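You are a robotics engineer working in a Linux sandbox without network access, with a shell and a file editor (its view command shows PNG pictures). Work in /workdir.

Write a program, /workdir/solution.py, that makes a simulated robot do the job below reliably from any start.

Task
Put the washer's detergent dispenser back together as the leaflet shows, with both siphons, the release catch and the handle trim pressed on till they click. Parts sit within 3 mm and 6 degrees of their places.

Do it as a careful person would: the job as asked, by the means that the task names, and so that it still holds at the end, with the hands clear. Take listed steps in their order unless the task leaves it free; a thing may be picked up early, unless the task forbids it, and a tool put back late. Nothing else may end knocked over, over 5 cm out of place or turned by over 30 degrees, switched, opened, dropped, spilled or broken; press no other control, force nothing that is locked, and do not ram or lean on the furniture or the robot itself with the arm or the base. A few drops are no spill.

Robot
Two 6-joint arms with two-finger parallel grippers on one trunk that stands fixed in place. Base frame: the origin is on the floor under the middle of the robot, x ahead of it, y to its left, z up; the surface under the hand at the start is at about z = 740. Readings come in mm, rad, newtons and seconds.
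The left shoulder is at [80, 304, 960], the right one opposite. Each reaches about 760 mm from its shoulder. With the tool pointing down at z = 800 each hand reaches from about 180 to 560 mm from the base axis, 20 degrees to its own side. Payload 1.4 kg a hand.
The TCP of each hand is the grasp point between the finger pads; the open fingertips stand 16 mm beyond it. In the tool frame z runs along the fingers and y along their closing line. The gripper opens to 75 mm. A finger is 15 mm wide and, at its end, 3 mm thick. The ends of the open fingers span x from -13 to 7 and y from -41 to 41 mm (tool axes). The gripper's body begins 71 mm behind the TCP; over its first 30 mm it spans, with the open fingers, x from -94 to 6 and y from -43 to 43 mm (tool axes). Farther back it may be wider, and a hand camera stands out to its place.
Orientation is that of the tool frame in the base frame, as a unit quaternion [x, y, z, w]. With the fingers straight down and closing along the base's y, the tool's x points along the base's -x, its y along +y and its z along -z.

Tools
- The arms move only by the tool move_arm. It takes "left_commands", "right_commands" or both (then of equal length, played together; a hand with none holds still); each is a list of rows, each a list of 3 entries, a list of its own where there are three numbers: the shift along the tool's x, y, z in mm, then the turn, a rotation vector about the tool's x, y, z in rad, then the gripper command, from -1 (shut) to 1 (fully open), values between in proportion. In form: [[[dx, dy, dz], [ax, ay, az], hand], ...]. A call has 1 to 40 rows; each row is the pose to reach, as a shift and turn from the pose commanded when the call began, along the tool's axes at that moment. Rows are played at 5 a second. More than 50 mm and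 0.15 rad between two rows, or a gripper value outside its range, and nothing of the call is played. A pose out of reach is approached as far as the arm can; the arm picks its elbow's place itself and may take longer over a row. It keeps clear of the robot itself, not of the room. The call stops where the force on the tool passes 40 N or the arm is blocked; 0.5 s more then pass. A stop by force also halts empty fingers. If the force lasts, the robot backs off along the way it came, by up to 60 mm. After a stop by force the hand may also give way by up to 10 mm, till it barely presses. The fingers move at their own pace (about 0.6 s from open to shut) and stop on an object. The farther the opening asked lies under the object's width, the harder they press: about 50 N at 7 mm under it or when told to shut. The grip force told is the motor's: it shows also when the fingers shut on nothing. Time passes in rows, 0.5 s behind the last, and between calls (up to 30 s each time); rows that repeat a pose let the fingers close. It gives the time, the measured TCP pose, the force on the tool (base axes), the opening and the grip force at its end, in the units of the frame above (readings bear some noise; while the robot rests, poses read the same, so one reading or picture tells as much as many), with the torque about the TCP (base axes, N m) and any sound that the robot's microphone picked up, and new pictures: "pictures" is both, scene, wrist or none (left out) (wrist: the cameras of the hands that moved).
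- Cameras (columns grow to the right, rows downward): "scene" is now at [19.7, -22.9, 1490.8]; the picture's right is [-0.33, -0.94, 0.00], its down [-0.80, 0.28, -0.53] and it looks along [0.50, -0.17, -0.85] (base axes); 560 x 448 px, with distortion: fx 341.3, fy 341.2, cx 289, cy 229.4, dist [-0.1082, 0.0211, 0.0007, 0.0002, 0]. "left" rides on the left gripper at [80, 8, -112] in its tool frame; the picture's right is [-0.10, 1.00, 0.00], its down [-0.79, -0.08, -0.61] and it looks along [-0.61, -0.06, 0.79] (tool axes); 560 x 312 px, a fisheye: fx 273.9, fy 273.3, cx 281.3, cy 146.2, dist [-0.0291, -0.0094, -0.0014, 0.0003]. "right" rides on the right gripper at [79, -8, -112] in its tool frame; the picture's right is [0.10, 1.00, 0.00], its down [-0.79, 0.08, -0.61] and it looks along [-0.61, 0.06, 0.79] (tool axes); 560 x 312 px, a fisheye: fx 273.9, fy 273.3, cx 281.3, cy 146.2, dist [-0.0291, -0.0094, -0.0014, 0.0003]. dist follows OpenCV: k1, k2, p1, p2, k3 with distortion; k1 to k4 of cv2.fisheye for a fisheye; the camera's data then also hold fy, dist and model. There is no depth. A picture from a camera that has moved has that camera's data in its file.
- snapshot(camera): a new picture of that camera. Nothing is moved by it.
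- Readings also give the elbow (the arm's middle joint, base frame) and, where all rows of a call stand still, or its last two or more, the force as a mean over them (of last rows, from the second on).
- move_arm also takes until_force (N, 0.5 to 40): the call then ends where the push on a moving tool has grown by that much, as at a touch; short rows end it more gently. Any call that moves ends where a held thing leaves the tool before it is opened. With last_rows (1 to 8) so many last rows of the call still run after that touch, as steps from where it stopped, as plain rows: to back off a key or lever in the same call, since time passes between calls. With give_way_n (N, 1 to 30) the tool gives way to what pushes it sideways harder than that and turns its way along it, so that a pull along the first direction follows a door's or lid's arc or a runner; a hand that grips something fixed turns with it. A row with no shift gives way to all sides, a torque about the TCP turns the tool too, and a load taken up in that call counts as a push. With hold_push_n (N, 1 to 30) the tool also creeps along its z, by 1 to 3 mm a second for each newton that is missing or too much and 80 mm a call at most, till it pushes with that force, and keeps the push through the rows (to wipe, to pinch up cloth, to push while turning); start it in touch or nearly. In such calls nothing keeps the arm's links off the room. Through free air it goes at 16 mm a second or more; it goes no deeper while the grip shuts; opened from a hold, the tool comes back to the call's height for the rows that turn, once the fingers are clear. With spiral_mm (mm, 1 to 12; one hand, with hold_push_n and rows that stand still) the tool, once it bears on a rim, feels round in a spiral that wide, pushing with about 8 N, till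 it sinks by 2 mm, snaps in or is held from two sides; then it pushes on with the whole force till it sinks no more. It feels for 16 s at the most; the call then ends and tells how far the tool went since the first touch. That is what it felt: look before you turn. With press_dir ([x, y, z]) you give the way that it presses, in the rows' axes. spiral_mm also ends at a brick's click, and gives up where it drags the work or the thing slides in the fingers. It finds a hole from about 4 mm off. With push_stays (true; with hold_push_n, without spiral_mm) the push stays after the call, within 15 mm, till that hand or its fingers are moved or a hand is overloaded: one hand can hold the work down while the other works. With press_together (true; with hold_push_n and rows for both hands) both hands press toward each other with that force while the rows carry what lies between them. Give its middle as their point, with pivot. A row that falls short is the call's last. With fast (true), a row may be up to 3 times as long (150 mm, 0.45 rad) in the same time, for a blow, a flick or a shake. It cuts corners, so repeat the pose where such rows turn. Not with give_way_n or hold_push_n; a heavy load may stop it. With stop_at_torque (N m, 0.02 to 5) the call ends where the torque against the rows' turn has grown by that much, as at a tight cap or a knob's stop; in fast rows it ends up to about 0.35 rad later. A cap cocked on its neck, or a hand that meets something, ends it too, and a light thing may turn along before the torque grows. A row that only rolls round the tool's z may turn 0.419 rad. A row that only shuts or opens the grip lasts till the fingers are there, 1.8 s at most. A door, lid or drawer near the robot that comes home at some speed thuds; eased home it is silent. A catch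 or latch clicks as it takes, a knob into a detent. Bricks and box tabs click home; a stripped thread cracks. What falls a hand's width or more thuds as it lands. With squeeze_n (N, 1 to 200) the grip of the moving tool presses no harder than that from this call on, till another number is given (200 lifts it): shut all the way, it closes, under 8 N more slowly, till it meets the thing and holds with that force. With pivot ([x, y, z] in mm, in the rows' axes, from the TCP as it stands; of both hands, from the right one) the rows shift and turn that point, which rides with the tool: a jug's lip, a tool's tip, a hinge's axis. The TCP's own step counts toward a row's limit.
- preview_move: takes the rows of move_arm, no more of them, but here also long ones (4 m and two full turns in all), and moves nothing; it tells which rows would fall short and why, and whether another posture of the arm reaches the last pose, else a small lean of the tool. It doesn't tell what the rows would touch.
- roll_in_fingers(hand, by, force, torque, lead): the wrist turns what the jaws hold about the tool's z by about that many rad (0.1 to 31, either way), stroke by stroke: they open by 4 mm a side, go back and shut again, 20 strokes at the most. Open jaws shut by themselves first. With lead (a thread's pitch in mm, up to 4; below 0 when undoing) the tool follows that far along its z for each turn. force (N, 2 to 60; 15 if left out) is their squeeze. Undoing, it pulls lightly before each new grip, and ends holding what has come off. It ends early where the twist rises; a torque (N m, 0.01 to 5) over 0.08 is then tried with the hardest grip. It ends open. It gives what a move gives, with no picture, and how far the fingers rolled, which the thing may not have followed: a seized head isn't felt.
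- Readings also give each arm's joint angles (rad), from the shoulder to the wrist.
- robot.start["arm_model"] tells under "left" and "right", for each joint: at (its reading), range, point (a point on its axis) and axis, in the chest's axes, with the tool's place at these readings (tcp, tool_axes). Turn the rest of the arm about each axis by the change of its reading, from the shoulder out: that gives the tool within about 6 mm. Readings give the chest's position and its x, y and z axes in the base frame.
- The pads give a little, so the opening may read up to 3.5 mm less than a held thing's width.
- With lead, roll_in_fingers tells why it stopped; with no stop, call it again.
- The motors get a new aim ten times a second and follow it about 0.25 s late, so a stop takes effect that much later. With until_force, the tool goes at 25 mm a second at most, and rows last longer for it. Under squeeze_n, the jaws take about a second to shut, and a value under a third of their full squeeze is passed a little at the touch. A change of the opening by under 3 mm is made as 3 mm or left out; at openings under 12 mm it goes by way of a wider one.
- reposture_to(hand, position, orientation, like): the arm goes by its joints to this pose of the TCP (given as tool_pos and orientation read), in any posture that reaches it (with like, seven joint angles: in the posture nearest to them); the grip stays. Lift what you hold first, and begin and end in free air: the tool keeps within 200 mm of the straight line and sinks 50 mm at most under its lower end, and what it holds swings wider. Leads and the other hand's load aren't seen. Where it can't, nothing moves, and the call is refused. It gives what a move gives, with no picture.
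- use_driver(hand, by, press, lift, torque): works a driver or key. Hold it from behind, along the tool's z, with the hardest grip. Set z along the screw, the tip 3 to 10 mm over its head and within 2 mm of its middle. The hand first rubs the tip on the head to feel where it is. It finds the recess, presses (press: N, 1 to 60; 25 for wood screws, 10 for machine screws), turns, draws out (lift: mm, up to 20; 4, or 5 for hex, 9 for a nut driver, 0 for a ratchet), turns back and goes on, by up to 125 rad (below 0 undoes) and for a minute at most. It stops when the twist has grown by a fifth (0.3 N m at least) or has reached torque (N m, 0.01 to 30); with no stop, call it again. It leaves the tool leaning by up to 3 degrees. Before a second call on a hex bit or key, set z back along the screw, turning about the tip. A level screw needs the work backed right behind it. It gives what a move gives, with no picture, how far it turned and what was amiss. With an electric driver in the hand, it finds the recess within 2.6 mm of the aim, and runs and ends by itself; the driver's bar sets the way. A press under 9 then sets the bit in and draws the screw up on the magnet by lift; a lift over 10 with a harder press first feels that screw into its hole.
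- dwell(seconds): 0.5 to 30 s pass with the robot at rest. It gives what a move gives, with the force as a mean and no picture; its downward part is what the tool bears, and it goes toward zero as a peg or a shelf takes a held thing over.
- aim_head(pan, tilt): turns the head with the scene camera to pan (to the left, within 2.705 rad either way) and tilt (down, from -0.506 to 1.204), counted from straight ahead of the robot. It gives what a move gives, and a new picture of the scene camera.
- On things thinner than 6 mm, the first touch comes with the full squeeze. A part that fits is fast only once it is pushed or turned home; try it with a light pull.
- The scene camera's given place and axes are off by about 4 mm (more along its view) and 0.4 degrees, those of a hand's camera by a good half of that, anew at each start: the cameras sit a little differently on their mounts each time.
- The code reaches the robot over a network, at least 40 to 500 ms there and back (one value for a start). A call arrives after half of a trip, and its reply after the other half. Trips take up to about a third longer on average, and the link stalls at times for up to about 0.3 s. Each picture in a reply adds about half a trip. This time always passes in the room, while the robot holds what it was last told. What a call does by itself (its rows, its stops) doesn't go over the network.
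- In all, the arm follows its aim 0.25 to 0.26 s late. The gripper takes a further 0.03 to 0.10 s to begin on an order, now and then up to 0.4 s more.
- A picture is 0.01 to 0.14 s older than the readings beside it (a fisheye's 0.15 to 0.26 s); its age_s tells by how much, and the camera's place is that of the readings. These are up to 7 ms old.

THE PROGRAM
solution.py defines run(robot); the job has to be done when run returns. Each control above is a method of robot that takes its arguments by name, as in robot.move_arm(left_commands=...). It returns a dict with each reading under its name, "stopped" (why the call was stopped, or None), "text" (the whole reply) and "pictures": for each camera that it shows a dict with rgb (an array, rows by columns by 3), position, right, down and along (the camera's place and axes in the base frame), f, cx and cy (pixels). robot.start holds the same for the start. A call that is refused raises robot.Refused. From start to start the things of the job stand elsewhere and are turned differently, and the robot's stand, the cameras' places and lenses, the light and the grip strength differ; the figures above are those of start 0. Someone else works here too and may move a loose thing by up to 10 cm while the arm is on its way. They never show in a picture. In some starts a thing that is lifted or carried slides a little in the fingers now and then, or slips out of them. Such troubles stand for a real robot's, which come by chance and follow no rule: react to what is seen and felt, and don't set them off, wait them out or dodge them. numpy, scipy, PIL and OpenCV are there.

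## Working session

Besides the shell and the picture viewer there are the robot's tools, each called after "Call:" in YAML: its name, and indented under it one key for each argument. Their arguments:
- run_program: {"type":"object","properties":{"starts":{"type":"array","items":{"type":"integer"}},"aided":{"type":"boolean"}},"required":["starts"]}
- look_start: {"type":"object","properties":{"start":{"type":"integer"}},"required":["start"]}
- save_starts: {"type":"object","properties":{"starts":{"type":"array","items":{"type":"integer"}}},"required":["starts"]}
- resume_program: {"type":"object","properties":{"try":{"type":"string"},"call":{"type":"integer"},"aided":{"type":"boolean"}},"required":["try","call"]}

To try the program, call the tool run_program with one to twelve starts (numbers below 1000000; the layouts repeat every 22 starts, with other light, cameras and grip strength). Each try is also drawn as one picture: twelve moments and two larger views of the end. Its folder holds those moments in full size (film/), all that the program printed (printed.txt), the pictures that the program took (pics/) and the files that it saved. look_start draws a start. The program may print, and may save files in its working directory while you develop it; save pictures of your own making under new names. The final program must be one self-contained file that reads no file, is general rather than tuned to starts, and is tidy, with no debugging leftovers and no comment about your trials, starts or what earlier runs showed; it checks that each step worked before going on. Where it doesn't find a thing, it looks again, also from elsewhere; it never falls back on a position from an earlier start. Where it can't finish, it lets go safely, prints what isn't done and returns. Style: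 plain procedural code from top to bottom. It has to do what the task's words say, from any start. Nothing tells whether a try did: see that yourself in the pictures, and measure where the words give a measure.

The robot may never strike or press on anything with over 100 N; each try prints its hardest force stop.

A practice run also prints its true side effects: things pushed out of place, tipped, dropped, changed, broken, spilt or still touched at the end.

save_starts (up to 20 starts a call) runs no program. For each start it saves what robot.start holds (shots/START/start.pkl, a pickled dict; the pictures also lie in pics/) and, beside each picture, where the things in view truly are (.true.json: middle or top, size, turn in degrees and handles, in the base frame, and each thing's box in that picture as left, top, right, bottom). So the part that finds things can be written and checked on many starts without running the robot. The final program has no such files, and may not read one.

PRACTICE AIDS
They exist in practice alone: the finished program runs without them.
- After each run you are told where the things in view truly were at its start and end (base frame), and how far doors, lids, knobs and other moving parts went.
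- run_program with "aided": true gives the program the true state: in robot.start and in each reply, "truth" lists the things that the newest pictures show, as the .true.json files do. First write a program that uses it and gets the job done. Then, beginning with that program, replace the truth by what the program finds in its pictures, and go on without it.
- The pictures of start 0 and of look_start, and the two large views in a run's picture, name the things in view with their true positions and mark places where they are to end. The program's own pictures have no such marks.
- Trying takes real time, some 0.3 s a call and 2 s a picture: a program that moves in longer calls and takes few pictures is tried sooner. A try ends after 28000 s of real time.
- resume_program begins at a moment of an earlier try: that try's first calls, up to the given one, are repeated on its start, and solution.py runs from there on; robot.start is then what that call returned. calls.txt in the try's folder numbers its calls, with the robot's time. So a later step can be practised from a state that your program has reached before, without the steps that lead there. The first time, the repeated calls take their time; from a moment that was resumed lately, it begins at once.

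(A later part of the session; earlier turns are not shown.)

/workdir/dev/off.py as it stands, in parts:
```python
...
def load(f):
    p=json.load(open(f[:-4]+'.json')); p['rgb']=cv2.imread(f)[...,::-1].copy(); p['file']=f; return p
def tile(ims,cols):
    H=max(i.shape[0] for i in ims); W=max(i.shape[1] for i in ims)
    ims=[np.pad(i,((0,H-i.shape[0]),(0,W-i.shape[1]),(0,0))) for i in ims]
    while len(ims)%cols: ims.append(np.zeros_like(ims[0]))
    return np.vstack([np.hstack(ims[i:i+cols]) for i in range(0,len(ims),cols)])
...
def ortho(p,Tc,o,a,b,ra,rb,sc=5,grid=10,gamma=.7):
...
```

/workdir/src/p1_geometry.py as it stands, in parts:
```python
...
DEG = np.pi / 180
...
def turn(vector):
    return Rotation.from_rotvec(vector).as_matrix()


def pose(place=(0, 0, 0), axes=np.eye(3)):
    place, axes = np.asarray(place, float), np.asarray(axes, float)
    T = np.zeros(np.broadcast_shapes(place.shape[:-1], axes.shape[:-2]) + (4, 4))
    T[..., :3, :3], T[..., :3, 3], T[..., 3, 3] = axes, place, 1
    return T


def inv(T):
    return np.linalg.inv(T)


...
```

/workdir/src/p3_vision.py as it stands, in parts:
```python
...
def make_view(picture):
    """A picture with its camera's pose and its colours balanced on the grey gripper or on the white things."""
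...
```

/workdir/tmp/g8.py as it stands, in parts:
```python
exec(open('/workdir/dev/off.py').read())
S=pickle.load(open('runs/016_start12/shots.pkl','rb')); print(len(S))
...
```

```bash
cd /workdir; cat dev/x0.py dev/off.py dev/layouts.py dev/build.sh; cat dev/x3.py dev/x4.py dev/x5.py
```

```text
import pickle
np.set_printoptions(precision=1,suppress=True,linewidth=170)
LOG=[]
def truth(r,name):
    for t in r.get('truth',[]):
        if t['name']==name: return t
def true_pose(t):
    n=t['name'].replace('detergent ',''); R=turn(Z*t['yaw']*DEG)
    return pose(np.array(t['centre'])-R@SHAPE[n]['middle'],R)
HANDP=np.array([(-13,-41,16),(-13,41,16),(7,-41,16),(7,41,16),(-98,-60,-50),(-98,60,-50),(6,43,-71),(6,-43,-71),(100,-25,-95),(100,25,-95),(70,25,-90),(70,-25,-90),(105,0,-130),(-90,0,-170)],float)
def tool_R(h,p,roll,tilt,side=0):
    az=np.arctan2(p[1]-300*SIDE[h],p[0]-60)
    return turn(Z*az)@turn(-Y*tilt*DEG)@turn(X*side*DEG)@DOWN@turn(Z*roll*DEG)
def view_pose(h,tgt,roll,tilt,side,floor,dmin=110,ang=17):
    R=tool_R(h,tgt,roll,tilt,side); C=hands[h]['camera']
    ray=C[:3,:3]@np.array([0,-np.sin(ang*DEG),np.cos(ang*DEG)])
    for d in range(dmin,400,5):
        T=pose(np.array(tgt)-R@(C[:3,3]+ray*d),R)
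        if apply(T,HANDP)[:,2].min()>floor: return T
def rec(h,r,tag=''):
    LOG.append((h,tag,hands[h]['aim'].copy(),dict(r))); return r
def dump(): pickle.dump(LOG,open('log.pkl','wb'))
def fmt(T): e=to_step(T); return '%s %s'%(e[:3].round(1),(e[3:]/DEG).round(1))
def said(r):
    keep=[l for l in r['text'].split('\n') if not l.startswith(('left_','right_','chest','head pan','time:','left joints','right joints'))]
    return ' | '.join(keep).replace('the force on the tool changed by as much as was asked; the commanded pose now lies on the row\'s line, as far along as the tool got','touch')
def from_truth(r):
    for t in r['truth']:
        n=t['name'].replace('detergent ','')
        if n in SHAPE:
            places[n]=true_pose(t)
            if 'siphon' in n:
                R=turn(Z*t['yaw']*DEG)@turn(X*np.pi/2); places[n]=pose(np.array(t['centre'])-R@SHAPE[n]['middle'],R)
def hop(robot,h,T,high=900,**kw):
    s=hands[h]; a=s['aim']; b=reading_for(h,T)
    up=lambda P: shifted(P,Z*max(0,high-P[2,3]))
    path=line(a,up(a))+arc(h,up(a),up(b))+line(up(b),b,20)
    r=play(robot,h,path+[b]*2,**kw)
    if r['stopped'] or 'out of reach' in r['text']: print('HOP',said(r))
    return r
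def calib(robot,h,views=((0,0,0),(70,15,0),(-70,-10,10),(0,25,-15))):
    for k,v in enumerate(views):
        T=view_pose(h,apply(places['dispenser'],(0,0,40)),*v,850,210)
        if joints_for(h,T)[1]<.05: continue
        view=hand_view(robot,h,hop(robot,h,T,860,pictures='wrist'))
        f=see(view,'dispenser',20 if k==0 else 8,(-4,0,4),4 if k==0 else 1.5)
        print('calib %.2f'%f,places['dispenser'][:3,3],(hands[h]['drift'][:6]/DEG).round(1))
def grasp_pose(at,closing,lean=0):
    c=np.array(closing,float); z=-Z; R=np.array([np.cross(c,z),c,z]).T@turn(Y*lean*DEG); return pose(at,R)
def pick(robot,h,name,g,width,turns=(-6,0,6),extra=22,squeeze=30):
    s=hands[h]; s['opening']=min(75,width+extra)
    view=hand_view(robot,h,hop(robot,h,places[name]@g@pose((0,0,-60)),pictures='wrist'))
    for k,back in enumerate((25,4,0,0)):
        f=see(view,name,12 if k==0 else 4,turns if k==0 else (0,))
        tgt=places[name]@g@pose((0,0,-back)); print('  pick fit %.2f'%f,fmt(inv(tool(h))@places[name]@g))
        if k==3: break
        r=slide(robot,h,tgt,pictures='wrist'); view=hand_view(robot,h,r)
        if r['stopped']: print(said(r))
    held=inv(tool(h))@places[name]; held[1,3]-=apply(held,g[:3,3])[1]
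    r=set_jaws(robot,h,0,squeeze_n=squeeze); print('  closed',r[h+'_gripper_width'],r[h+'_grasp_force'],said(r))
    s['load']=name,held
    r=slide(robot,h,shifted(tool(h),Z*40),pictures='wrist'); view=hand_view(robot,h,r); f=see_load(view)
    print('  load fit %.2f'%f,fmt(s['load'][1]@g),r[h+'_gripper_width'],said(r))
def redo(robot,h,target,back=12):
    aim=hands[h]['aim']; end=aim@inv(tool(h))@target
    side=unit(np.cross(Z,end[:3,3]-arm_base(h)))
    top=shifted(end,Z*back+side*3)
    mid=shifted(end,Z*back*.5)
    return play(robot,h,line(aim,top,10)+[top]+line(top,mid,4)+line(mid,end,4)+[end],'wrist')
def insert(robot,h,seat,entry,push=25,depth=25,off=(0,0,0),high=30):
    s=hands[h]; name=s['load'][0]
    goal=lambda z: places['dispenser']@shifted(seat,Z*z+off)@inv(s['load'][1])
    r=hop(robot,h,goal(entry+high),pictures='wrist')
    for k in range(6):
        view=hand_view(robot,h,r); places[name]=tool(h)@s['load'][1]
        f=see(view,'dispenser',8 if k==0 else 3); g=see_load(view)
        print('  ins %.2f %.2f'%(f,g),fmt(inv(seat)@inv(places['dispenser'])@places[name]),np.array(r[h+'_force']),said(r))
        e=to_step(inv(places['dispenser']@shifted(seat,Z*(entry+4)+off))@places[name])
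        if np.linalg.norm(e[:2])<.5 and abs(e[2])<2 or k==5: break
        T=goal(entry+4)
        if np.linalg.norm(e[3:])<1.2*DEG: T=shifted(tool(h),(places['dispenser']@shifted(seat,Z*(entry+4)+off))[:3,3]-places[name][:3,3])
        r=redo(robot,h,T)
    for force in (8,push):
        r=slide(robot,h,shifted(tool(h),-places['dispenser'][:3,2]*(depth+(entry if force==8 else 10))),3,pictures='wrist',until_force=force)
        view=hand_view(robot,h,r); places[name]=tool(h)@s['load'][1]
        f=see(view,'dispenser',3); g=see_load(view)
        print('  push %.2f %.2f'%(f,g),fmt(inv(seat)@inv(places['dispenser'])@places[name]),np.array(r[h+'_force']),said(r))
    landmark['pose']=None
def release(robot,h,extra=8):
    s=hands[h]; name=s['load'][0]; s['load']=None
    r=set_jaws(robot,h,s['width']+extra,squeeze_n=200); 
    r=slide(robot,h,shifted(tool(h),Z*50),pictures='wrist'); view=hand_view(robot,h,r)
    f=see(view,'dispenser',4); g=see(view,name,4)
    print('  released %.2f %.2f'%(f,g),fmt(inv(places['dispenser'])@places[name]),said(r))
    t=truth(r,name); d=truth(r,'detergent dispenser')
    if t and d: print('  truth',apply(inv(true_pose(d)),np.array(t['centre'],float))-SHAPE[name]['middle'],t['yaw']-d['yaw'],{k:v for k,v in t.items() if k in('tilt','z_range')})
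def best_grasp(h,name,gs,seat):
    opts=[(min(joints_for(h,places[name]@g)[1],joints_for(h,places['dispenser']@seat@f@g)[1]),i,g,f) for i,g in enumerate(gs) for f in (np.eye(4),pose(axes=turn(Z*np.pi)))]
    o=max(opts,key=lambda o:o[0]-.3*abs(joints_for(h,places['dispenser']@seat@o[3]@o[2])[0][5])); return o[2],seat@o[3]
import glob,json,pickle,time,sys
for _f in sorted(glob.glob('/workdir/src/p*.py')): exec(compile(open(_f).read(),_f,'exec'))
np.set_printoptions(precision=2,suppress=True,linewidth=170)
def load(f):
    p=json.load(open(f[:-4]+'.json')); p['rgb']=cv2.imread(f)[...,::-1].copy(); p['file']=f; return p
def tile(ims,cols):
    H=max(i.shape[0] for i in ims); W=max(i.shape[1] for i in ims)
    ims=[np.pad(i,((0,H-i.shape[0]),(0,W-i.shape[1]),(0,0))) for i in ims]
    while len(ims)%cols: ims.append(np.zeros_like(ims[0]))
    return np.vstack([np.hstack(ims[i:i+cols]) for i in range(0,len(ims),cols)])
def overlay(view,items,size=330,label='',full=False):
    px=[outline(view,n,T)[1:4:2] for n,T in items]; allp=np.vstack([p[0] for p in px]+[np.zeros((0,2))])
    if len(allp)==0 or full: allp=np.array([[0,0],view['rgb'].shape[1::-1]])
    lo=np.maximum(allp.min(0)-12,0).astype(int); hi=np.minimum(allp.max(0)+12,view['rgb'].shape[1::-1]).astype(int)
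    sc=min(size/(hi-lo).max(),6)
    im=(255*(view['rgb'][lo[1]:hi[1],lo[0]:hi[0],::-1]/255.)**.7).astype(np.uint8)
    im=cv2.resize(im,None,fx=sc,fy=sc,interpolation=cv2.INTER_CUBIC)
    for p,b in px:
        for u,k in zip(((p-lo+.5)*sc-.5).round().astype(int),b):
            if 0<=u[0]<im.shape[1] and 0<=u[1]<im.shape[0]: im[u[1],u[0]]=(0,255,255) if k else (255,255,0)
    if view['model']=='fisheye': im=im[::-1,::-1].copy()
    cv2.putText(im,label,(2,11),0,.38,(0,255,255),1); return im
def ortho(p,Tc,o,a,b,ra,rb,sc=5,grid=10,gamma=.7):
    A=np.arange(ra[0],ra[1],1/sc); B=np.arange(rb[1],rb[0],-1/sc)
    P=np.array(o,float)+A[None,:,None]*np.array(a,float)+B[:,None,None]*np.array(b,float)
    uv=project(p,apply(Tc,P)).astype(np.float32)
    im=cv2.remap(p['rgb'][...,::-1].copy(),uv,None,cv2.INTER_CUBIC); im=(255*(im/255.)**gamma).astype(np.uint8)
    for x in np.arange(np.ceil(ra[0]/grid)*grid,ra[1],grid):
        U=int(round((x-ra[0])*sc)); cv2.putText(im,'%d'%x,(U-8,10),0,.35,(0,255,255),1)
        for y in np.arange(np.ceil(rb[0]/grid)*grid,rb[1],grid):
            V=int(round((rb[1]-y)*sc)); cv2.circle(im,(U,V),1,(0,255,255),-1); cv2.putText(im,'%d'%y,(0,V+4),0,.35,(0,255,255),1)
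    return im
def true_pose(t):
    n=t['name'].replace('detergent ',''); R=turn(Z*t['yaw']*DEG)
    return pose(np.array(t['centre'])-R@SHAPE[n]['middle'],R)
import re,numpy as np,cv2,ast
L={};cur=None
for line in open('/workdir/tmp/all.txt'):
    if line.startswith('---'): cur=int(line.split()[1]); L[cur]={}; continue
    m=re.match(r'\s*(.*?) (\[.*?\]) (\[.*?\]) (\S+) (\S+)',line)
    if m: L[cur][m[1]]=(ast.literal_eval(m[2]),ast.literal_eval(m[3]),float(m[4]),float(m[5]))
if __name__=='__main__':
    col={'detergent dispenser':(255,255,255),'gel flap':(200,200,0),'bleach baffle':(0,140,255),'softener cover':(200,0,160),'front panel':(190,190,190),'blue siphon':(255,80,0),'green siphon':(0,220,0),'release catch':(0,0,255),'handle trim':(140,255,255),'drying mat':(90,90,90),'leaflet':(60,120,120),'slotted rest':(120,90,90)}
    ims=[]
    s=.3
    for k in range(22):
        im=np.zeros((250,450,3),np.uint8)+25
        P=lambda x,y:(int(225-y*s),int(270-x*s))
        for sy in(1,-1):
            cv2.circle(im,P(60,300*sy),int(485*s),(0,90,0),1); cv2.circle(im,P(60,300*sy),int(570*s),(0,50,90),1)
        for n,(c,sz,yaw,t) in L[k].items():
            a,b=sz[0]/2,sz[1]/2
            if 'siphon' in n: a,b=17,9
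            R=np.array([[np.cos(np.radians(yaw)),-np.sin(np.radians(yaw))],[np.sin(np.radians(yaw)),np.cos(np.radians(yaw))]])
            pts=np.array([P(*(R@p+c[:2])) for p in np.array([[a,b],[-a,b],[-a,-b],[a,-b]])])
            cv2.polylines(im,[pts],True,col[n],1 if n in('drying mat','leaflet','slotted rest','detergent dispenser') else 2)
            if n=='front panel': cv2.circle(im,P(*(R@[0,25]+c[:2])),2,(0,0,255),-1)
        cv2.putText(im,str(k),(3,14),0,.5,(0,255,255),1); im[-1]=120; im[:,-1]=120
        ims.append(im)
    while len(ims)%4: ims.append(np.zeros_like(ims[0]))
    cv2.imwrite('/workdir/tmp/layouts.png',np.vstack([np.hstack(ims[i:i+4]) for i in range(0,len(ims),4)]))
#!/bin/bash
cd /workdir; cat src/p*.py "$@" > solution.py; python -c "import ast;ast.parse(open('solution.py').read())"; wc -l solution.py
def run(robot):
    wake(robot); from_truth(robot.start); h='right'; s=hands[h]
    calib(robot,h)
    name='dispenser'
    gs=[grasp_pose((-12,-25,46),k*X) for k in(1,-1)]
    g=max(gs,key=lambda g:-abs(joints_for(h,places[name]@g)[0][5]))
    s['opening']=24
    view=hand_view(robot,h,hop(robot,h,places[name]@g@pose((0,0,-50)),pictures='wrist'))
    for back in (22,0,0):
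        print('fit',see(view,name,8))
        view=hand_view(robot,h,slide(robot,h,places[name]@g@pose((0,0,-back)),pictures='wrist'))
    see(view,name); held=inv(tool(h))@places[name]
    r=set_jaws(robot,h,0); print('closed',r[h+'_gripper_width'],r[h+'_grasp_force'],r[h+'_force'])
    s['load']=name,held
    T0=tool(h)
    for k in range(2):
        r=slide(robot,h,shifted(T0,Z*40),pictures='wrist'); f=see_load(hand_view(robot,h,r))
        print('lifted %.2f'%f,fmt(inv(held)@s['load'][1]),fmt(inv(s['aim'])@s['read']),r[h+'_force'],said(r),truth(r,'detergent dispenser'))
    D=pose((290,-240,790),turn(Z*-40*DEG))
    r=slide(robot,h,D@inv(s['load'][1]),pictures='wrist'); f=see_load(hand_view(robot,h,r))
    print('carried %.2f'%f,fmt(inv(held)@s['load'][1]),r[h+'_force'],said(r),truth(r,'detergent dispenser'))
    r=slide(robot,h,shifted(tool(h),-Z*70),3,pictures='wrist',until_force=8); print(said(r),tool(h)[:3,3])
    set_jaws(robot,h,20); s['load']=None
    r=slide(robot,h,shifted(tool(h),Z*90),pictures='wrist')
    # push the rest by its baffle
    name='bleach baffle'; g,_=best_grasp(h,name,[grasp_pose((0,0,66),k*Y) for k in(1,-1)],np.eye(4))
    s['opening']=26
    view=hand_view(robot,h,hop(robot,h,places[name]@g@pose((0,0,-50)),pictures='wrist'))
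    for back in (22,0,0):
        see(view,name,8); view=hand_view(robot,h,slide(robot,h,places[name]@g@pose((0,0,-back)),pictures='wrist'))
    set_jaws(robot,h,0)
    r=slide(robot,h,shifted(tool(h),-X*70),4,pictures='wrist',until_force=15); print('drag',said(r),r[h+'_force'],truth(r,'slotted rest'))
    set_jaws(robot,h,20)
    r=slide(robot,h,shifted(tool(h),Z*90),pictures='both')
def run(robot):
    wake(robot); from_truth(robot.start); h='right'; s=hands[h]
    calib(robot,h,((0,0,0),(70,15,0)))
    for p,roll in (((500,-430,741),0),((290,-470,741),80)):
        T=pose(np.array(p)+Z*16,tool_R(h,p,roll,0)); s['opening']=0
        hop(robot,h,shifted(T,Z*15))
        r=slide(robot,h,shifted(T,-Z*30),3,until_force=5); rec(h,r); print(said(r),tool(h)[:3,3]); T0=s['read']
        for k in range(6):
            r=play(robot,h,line(s['aim'],shifted(s['aim'],-Z*12),4)+[shifted(s['aim'],-Z*12)]*2); rec(h,r)
            print(fmt(inv(T0)@s['aim']),fmt(inv(T0)@s['read']),r[h+'_force'],r[h+'_ft_torque'],said(r))
            if r['stopped']: break
        r=play(robot,h,line(s['aim'],shifted(T0,Z*10),6)+[shifted(T0,Z*10)]*2)
        r=slide(robot,h,shifted(T,-Z*30),3,until_force=5); T0=s['read']
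        r=play(robot,h,[s['aim']]*25,hold_push_n=28); print('hold',fmt(inv(T0)@s['read']),r[h+'_force'],said(r))
        r=play(robot,h,[s['aim']]*5); print('after',fmt(inv(T0)@s['read']),r[h+'_force'],said(r))
        r=play(robot,h,line(s['aim'],shifted(s['aim'],Z*50))+[shifted(s['aim'],Z*50)]*3); print('up',fmt(inv(s['aim'])@s['read']))
    dump()
def run(robot):
    wake(robot); from_truth(robot.start); h='left'; s=hands[h]
    calib(robot,h)
    shots=[]
    def shot(h,T,high=880):
        if T is None or joints_for(h,T)[1]<.05: print('skip'); return
        r=hop(robot,h,T,high,pictures='wrist'); v=hand_view(robot,h,r); shots.append({k:v[k] for k in('rgb','pose','f','fy','cx','cy','dist','model','position','right','down','along')}|{'truth':r['truth']})
    for v in ((0,-10,0),(0,20,0),(90,0,0),(-90,0,0),(0,50,0)): shot(h,view_pose(h,(433,489,750),*v,830,170))
    for p in ((389,535,785),(398,435,785)):
        for v in ((0,55,0),(0,-10,0),(90,0,0)): shot(h,view_pose(h,p,*v,822,120))
    for v in ((0,60,0),(0,70,25)): shot(h,view_pose(h,(760,250,850),*v,900,300),950)
    pickle.dump(shots,open('shots.pkl','wb'))
    r=robot.aim_head(pan=.3,tilt=.8); pickle.dump(dict(r),open('head.pkl','wb')); print(truth(r,'leaflet'))
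```

View /workdir/tmp/layouts.png

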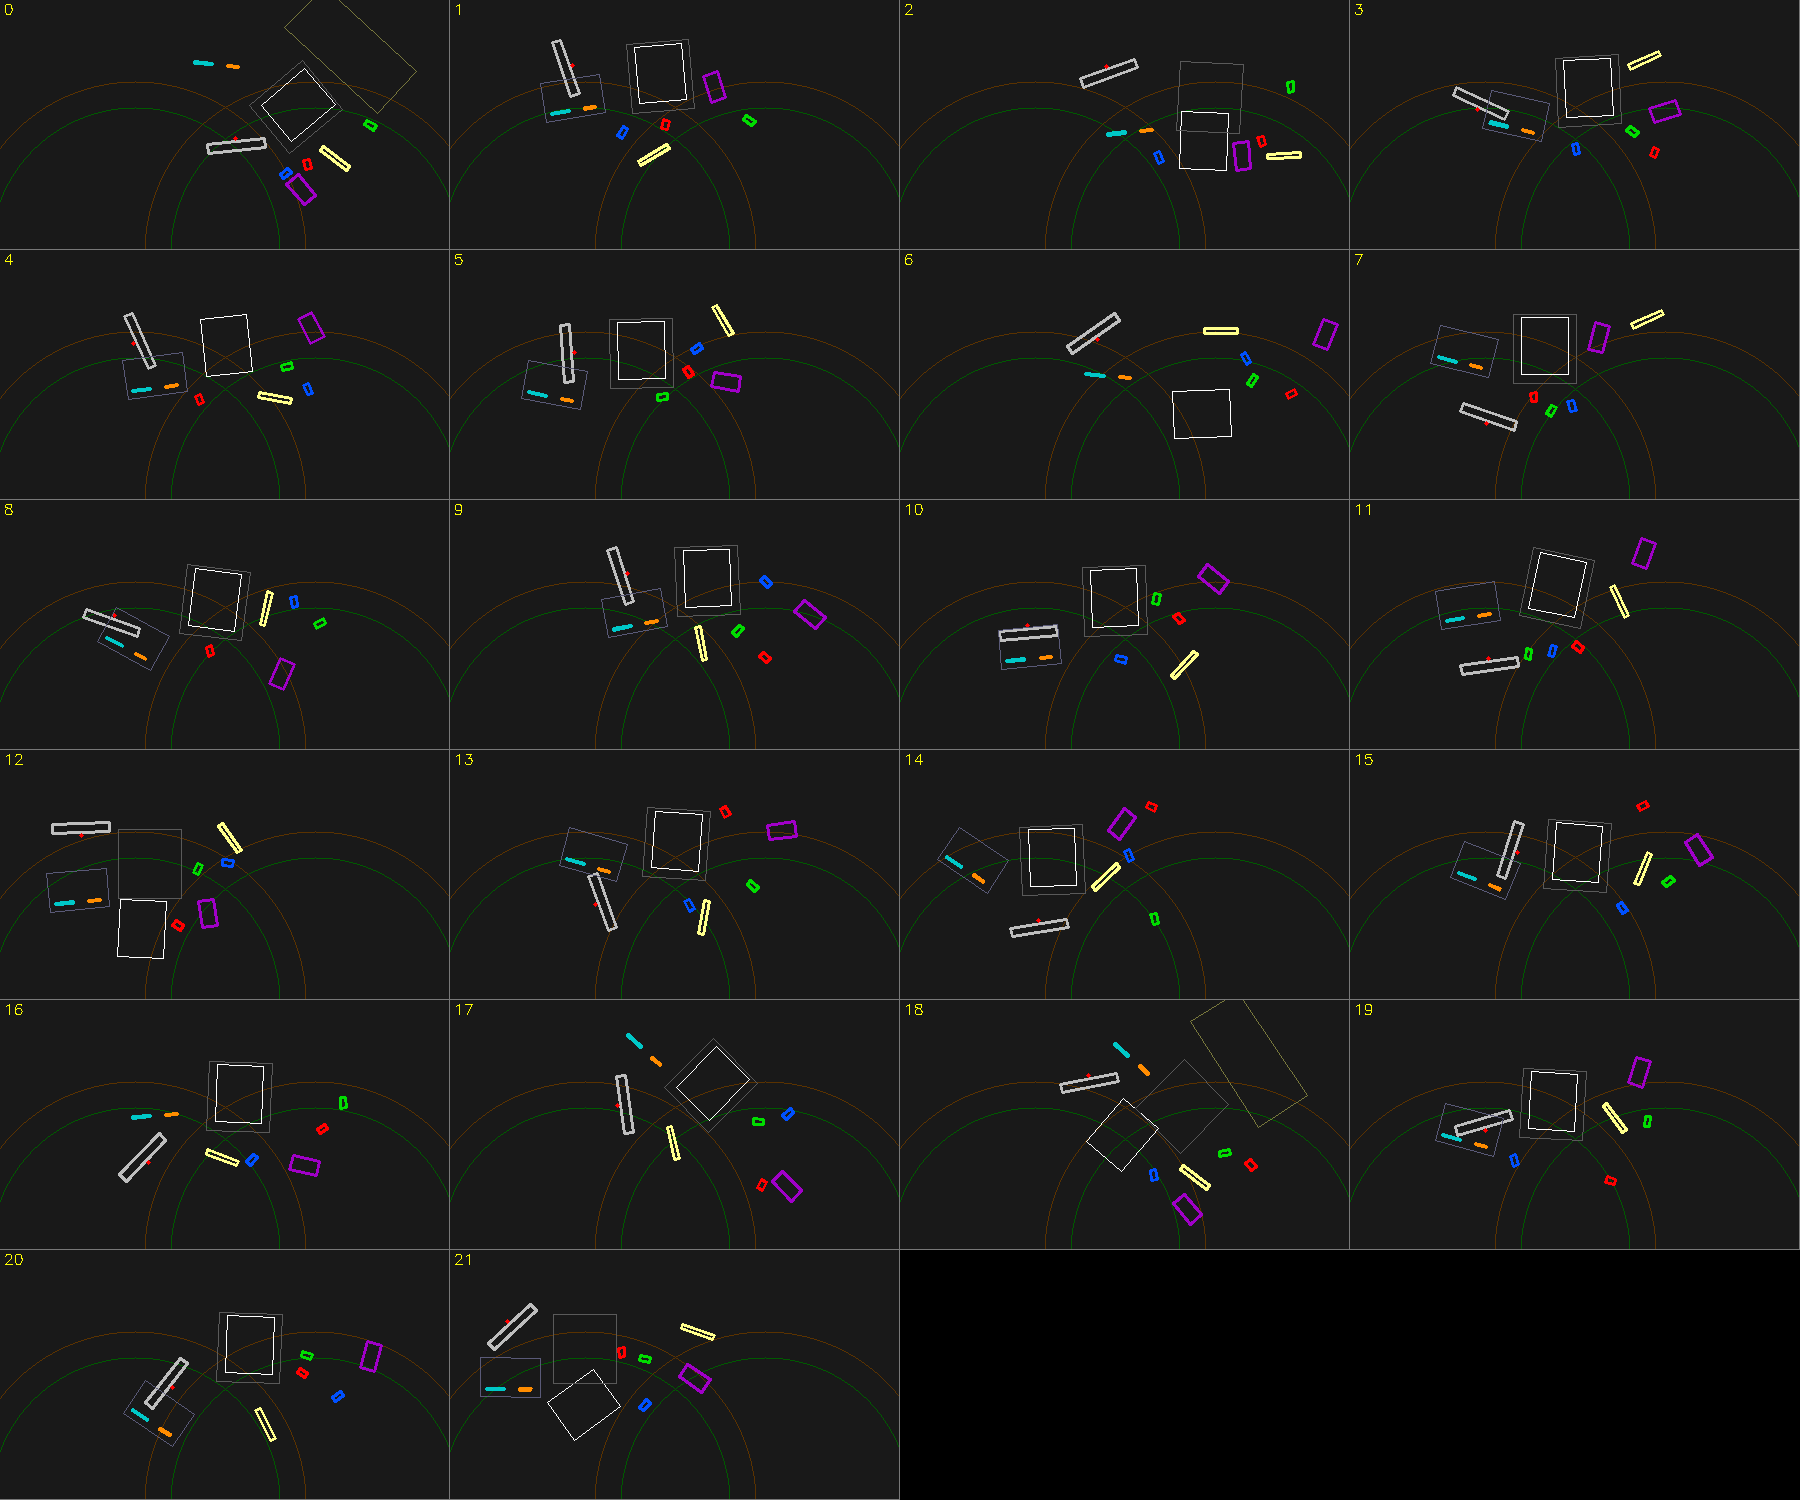

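View /workdir/start0/pics/000_scene.png

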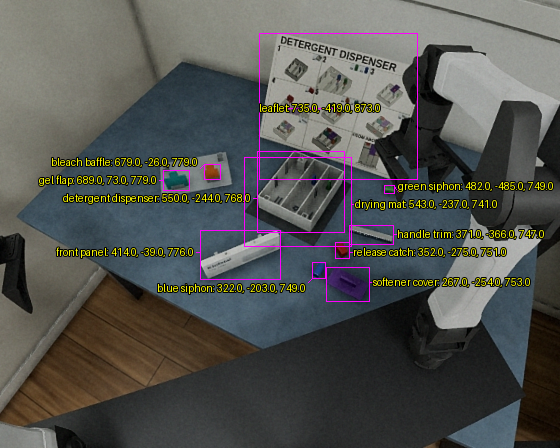

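```bash
cd /workdir; cat > tmp/m1.py <<'E'
exec(open('/workdir/dev/off.py').read())
ims=[]
for s in range(100,122):
    f=glob.glob('runs/0*_start%d/park.pkl'%s)
    if not f: continue
    r=pickle.load(open(f[0],'rb'))
    im=r['pictures']['scene']['rgb'][:380,:,::-1].copy(); cv2.putText(im,'%d L%d'%(s,s%22),(4,16),0,.6,(0,255,255),2)
    ims.append(cv2.resize(im,None,fx=.8,fy=.8,interpolation=cv2.INTER_AREA))
print(len(ims), r.keys())
cv2.imwrite('tmp/m1.png',tile(ims,4))
E
python tmp/m1.py
```

```text
17 dict_keys(['stopped', 'text', 'time', 'left_tool_pos', 'left_orientation', 'left_force', 'left_mean force', 'left_ft_torque', 'left_gripper_width', 'left_grasp_force', 'left_joint angles', 'left_elbow', 'right_tool_pos', 'right_orientation', 'right_force', 'right_mean force', 'right_ft_torque', 'right_gripper_width', 'right_grasp_force', 'right_joint angles', 'right_elbow', "left joints allow a turn about the tool's z of", "right joints allow a turn about the tool's z of", 'chest position', 'chest axes', 'head pan, tilt', 'truth', 'pictures'])
```

View /workdir/tmp/m1.png

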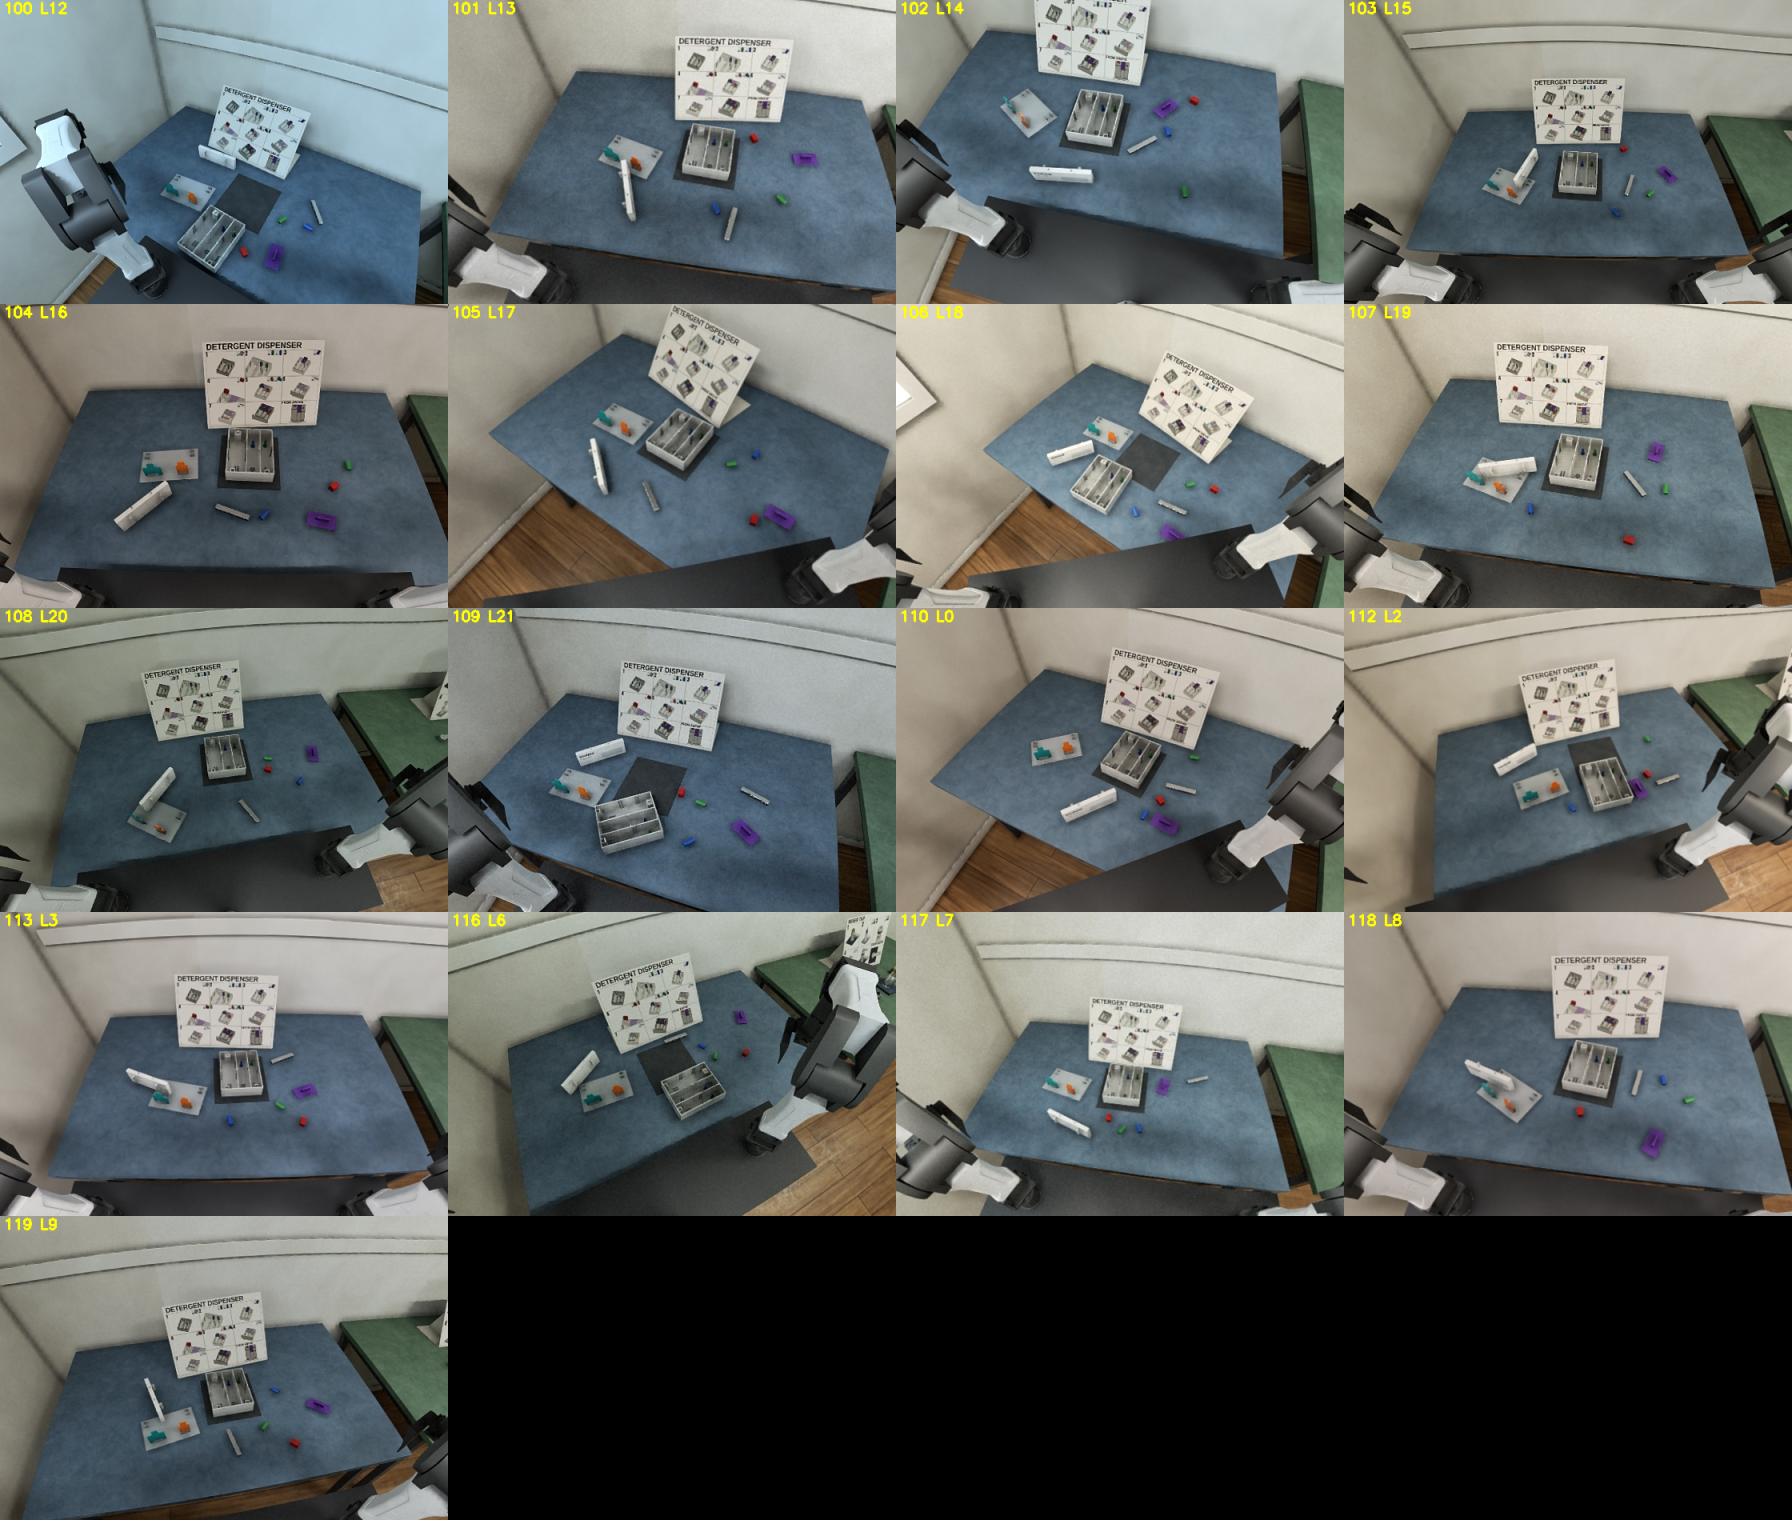

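```bash
cd /workdir; cat > tmp/m2.py <<'E'
exec(open('/workdir/dev/off.py').read())
ims=[]
for f in ['runs/016_start12/head.pkl']+glob.glob('runs/0*/park.pkl'):
    r=pickle.load(open(f,'rb')); t=[t for t in r['truth'] if t['name']=='leaflet']
    if not t: continue
    t=t[0]; print(f,t)
    v=make_view(r['pictures']['scene']); T=pose((*t['centre'][:2],740),turn(Z*t['yaw']*DEG)); Tc=inv(v['pose'])@T
    a=20*DEG
    ims.append(np.hstack([ortho(v,Tc,(0,0,2),X,Y,(-240,240),(-150,150),1.8,30),ortho(v,Tc,(0,-96,0),X,Y*np.sin(a)+Z*np.cos(a),(-240,240),(-10,290),1.8,30)]))
cv2.imwrite('tmp/m1.png',np.vstack(ims[:3]))
E
python tmp/m2.py
```

```text
runs/016_start12/head.pkl {'name': 'leaflet', 'centre': [809.0, 367.0, 873.0], 'size': [420.0, 193.0, 265.0], 'yaw': -93.0, 'tilt': 0, 'foot_top_z': [740.0, 1005.0]}
```

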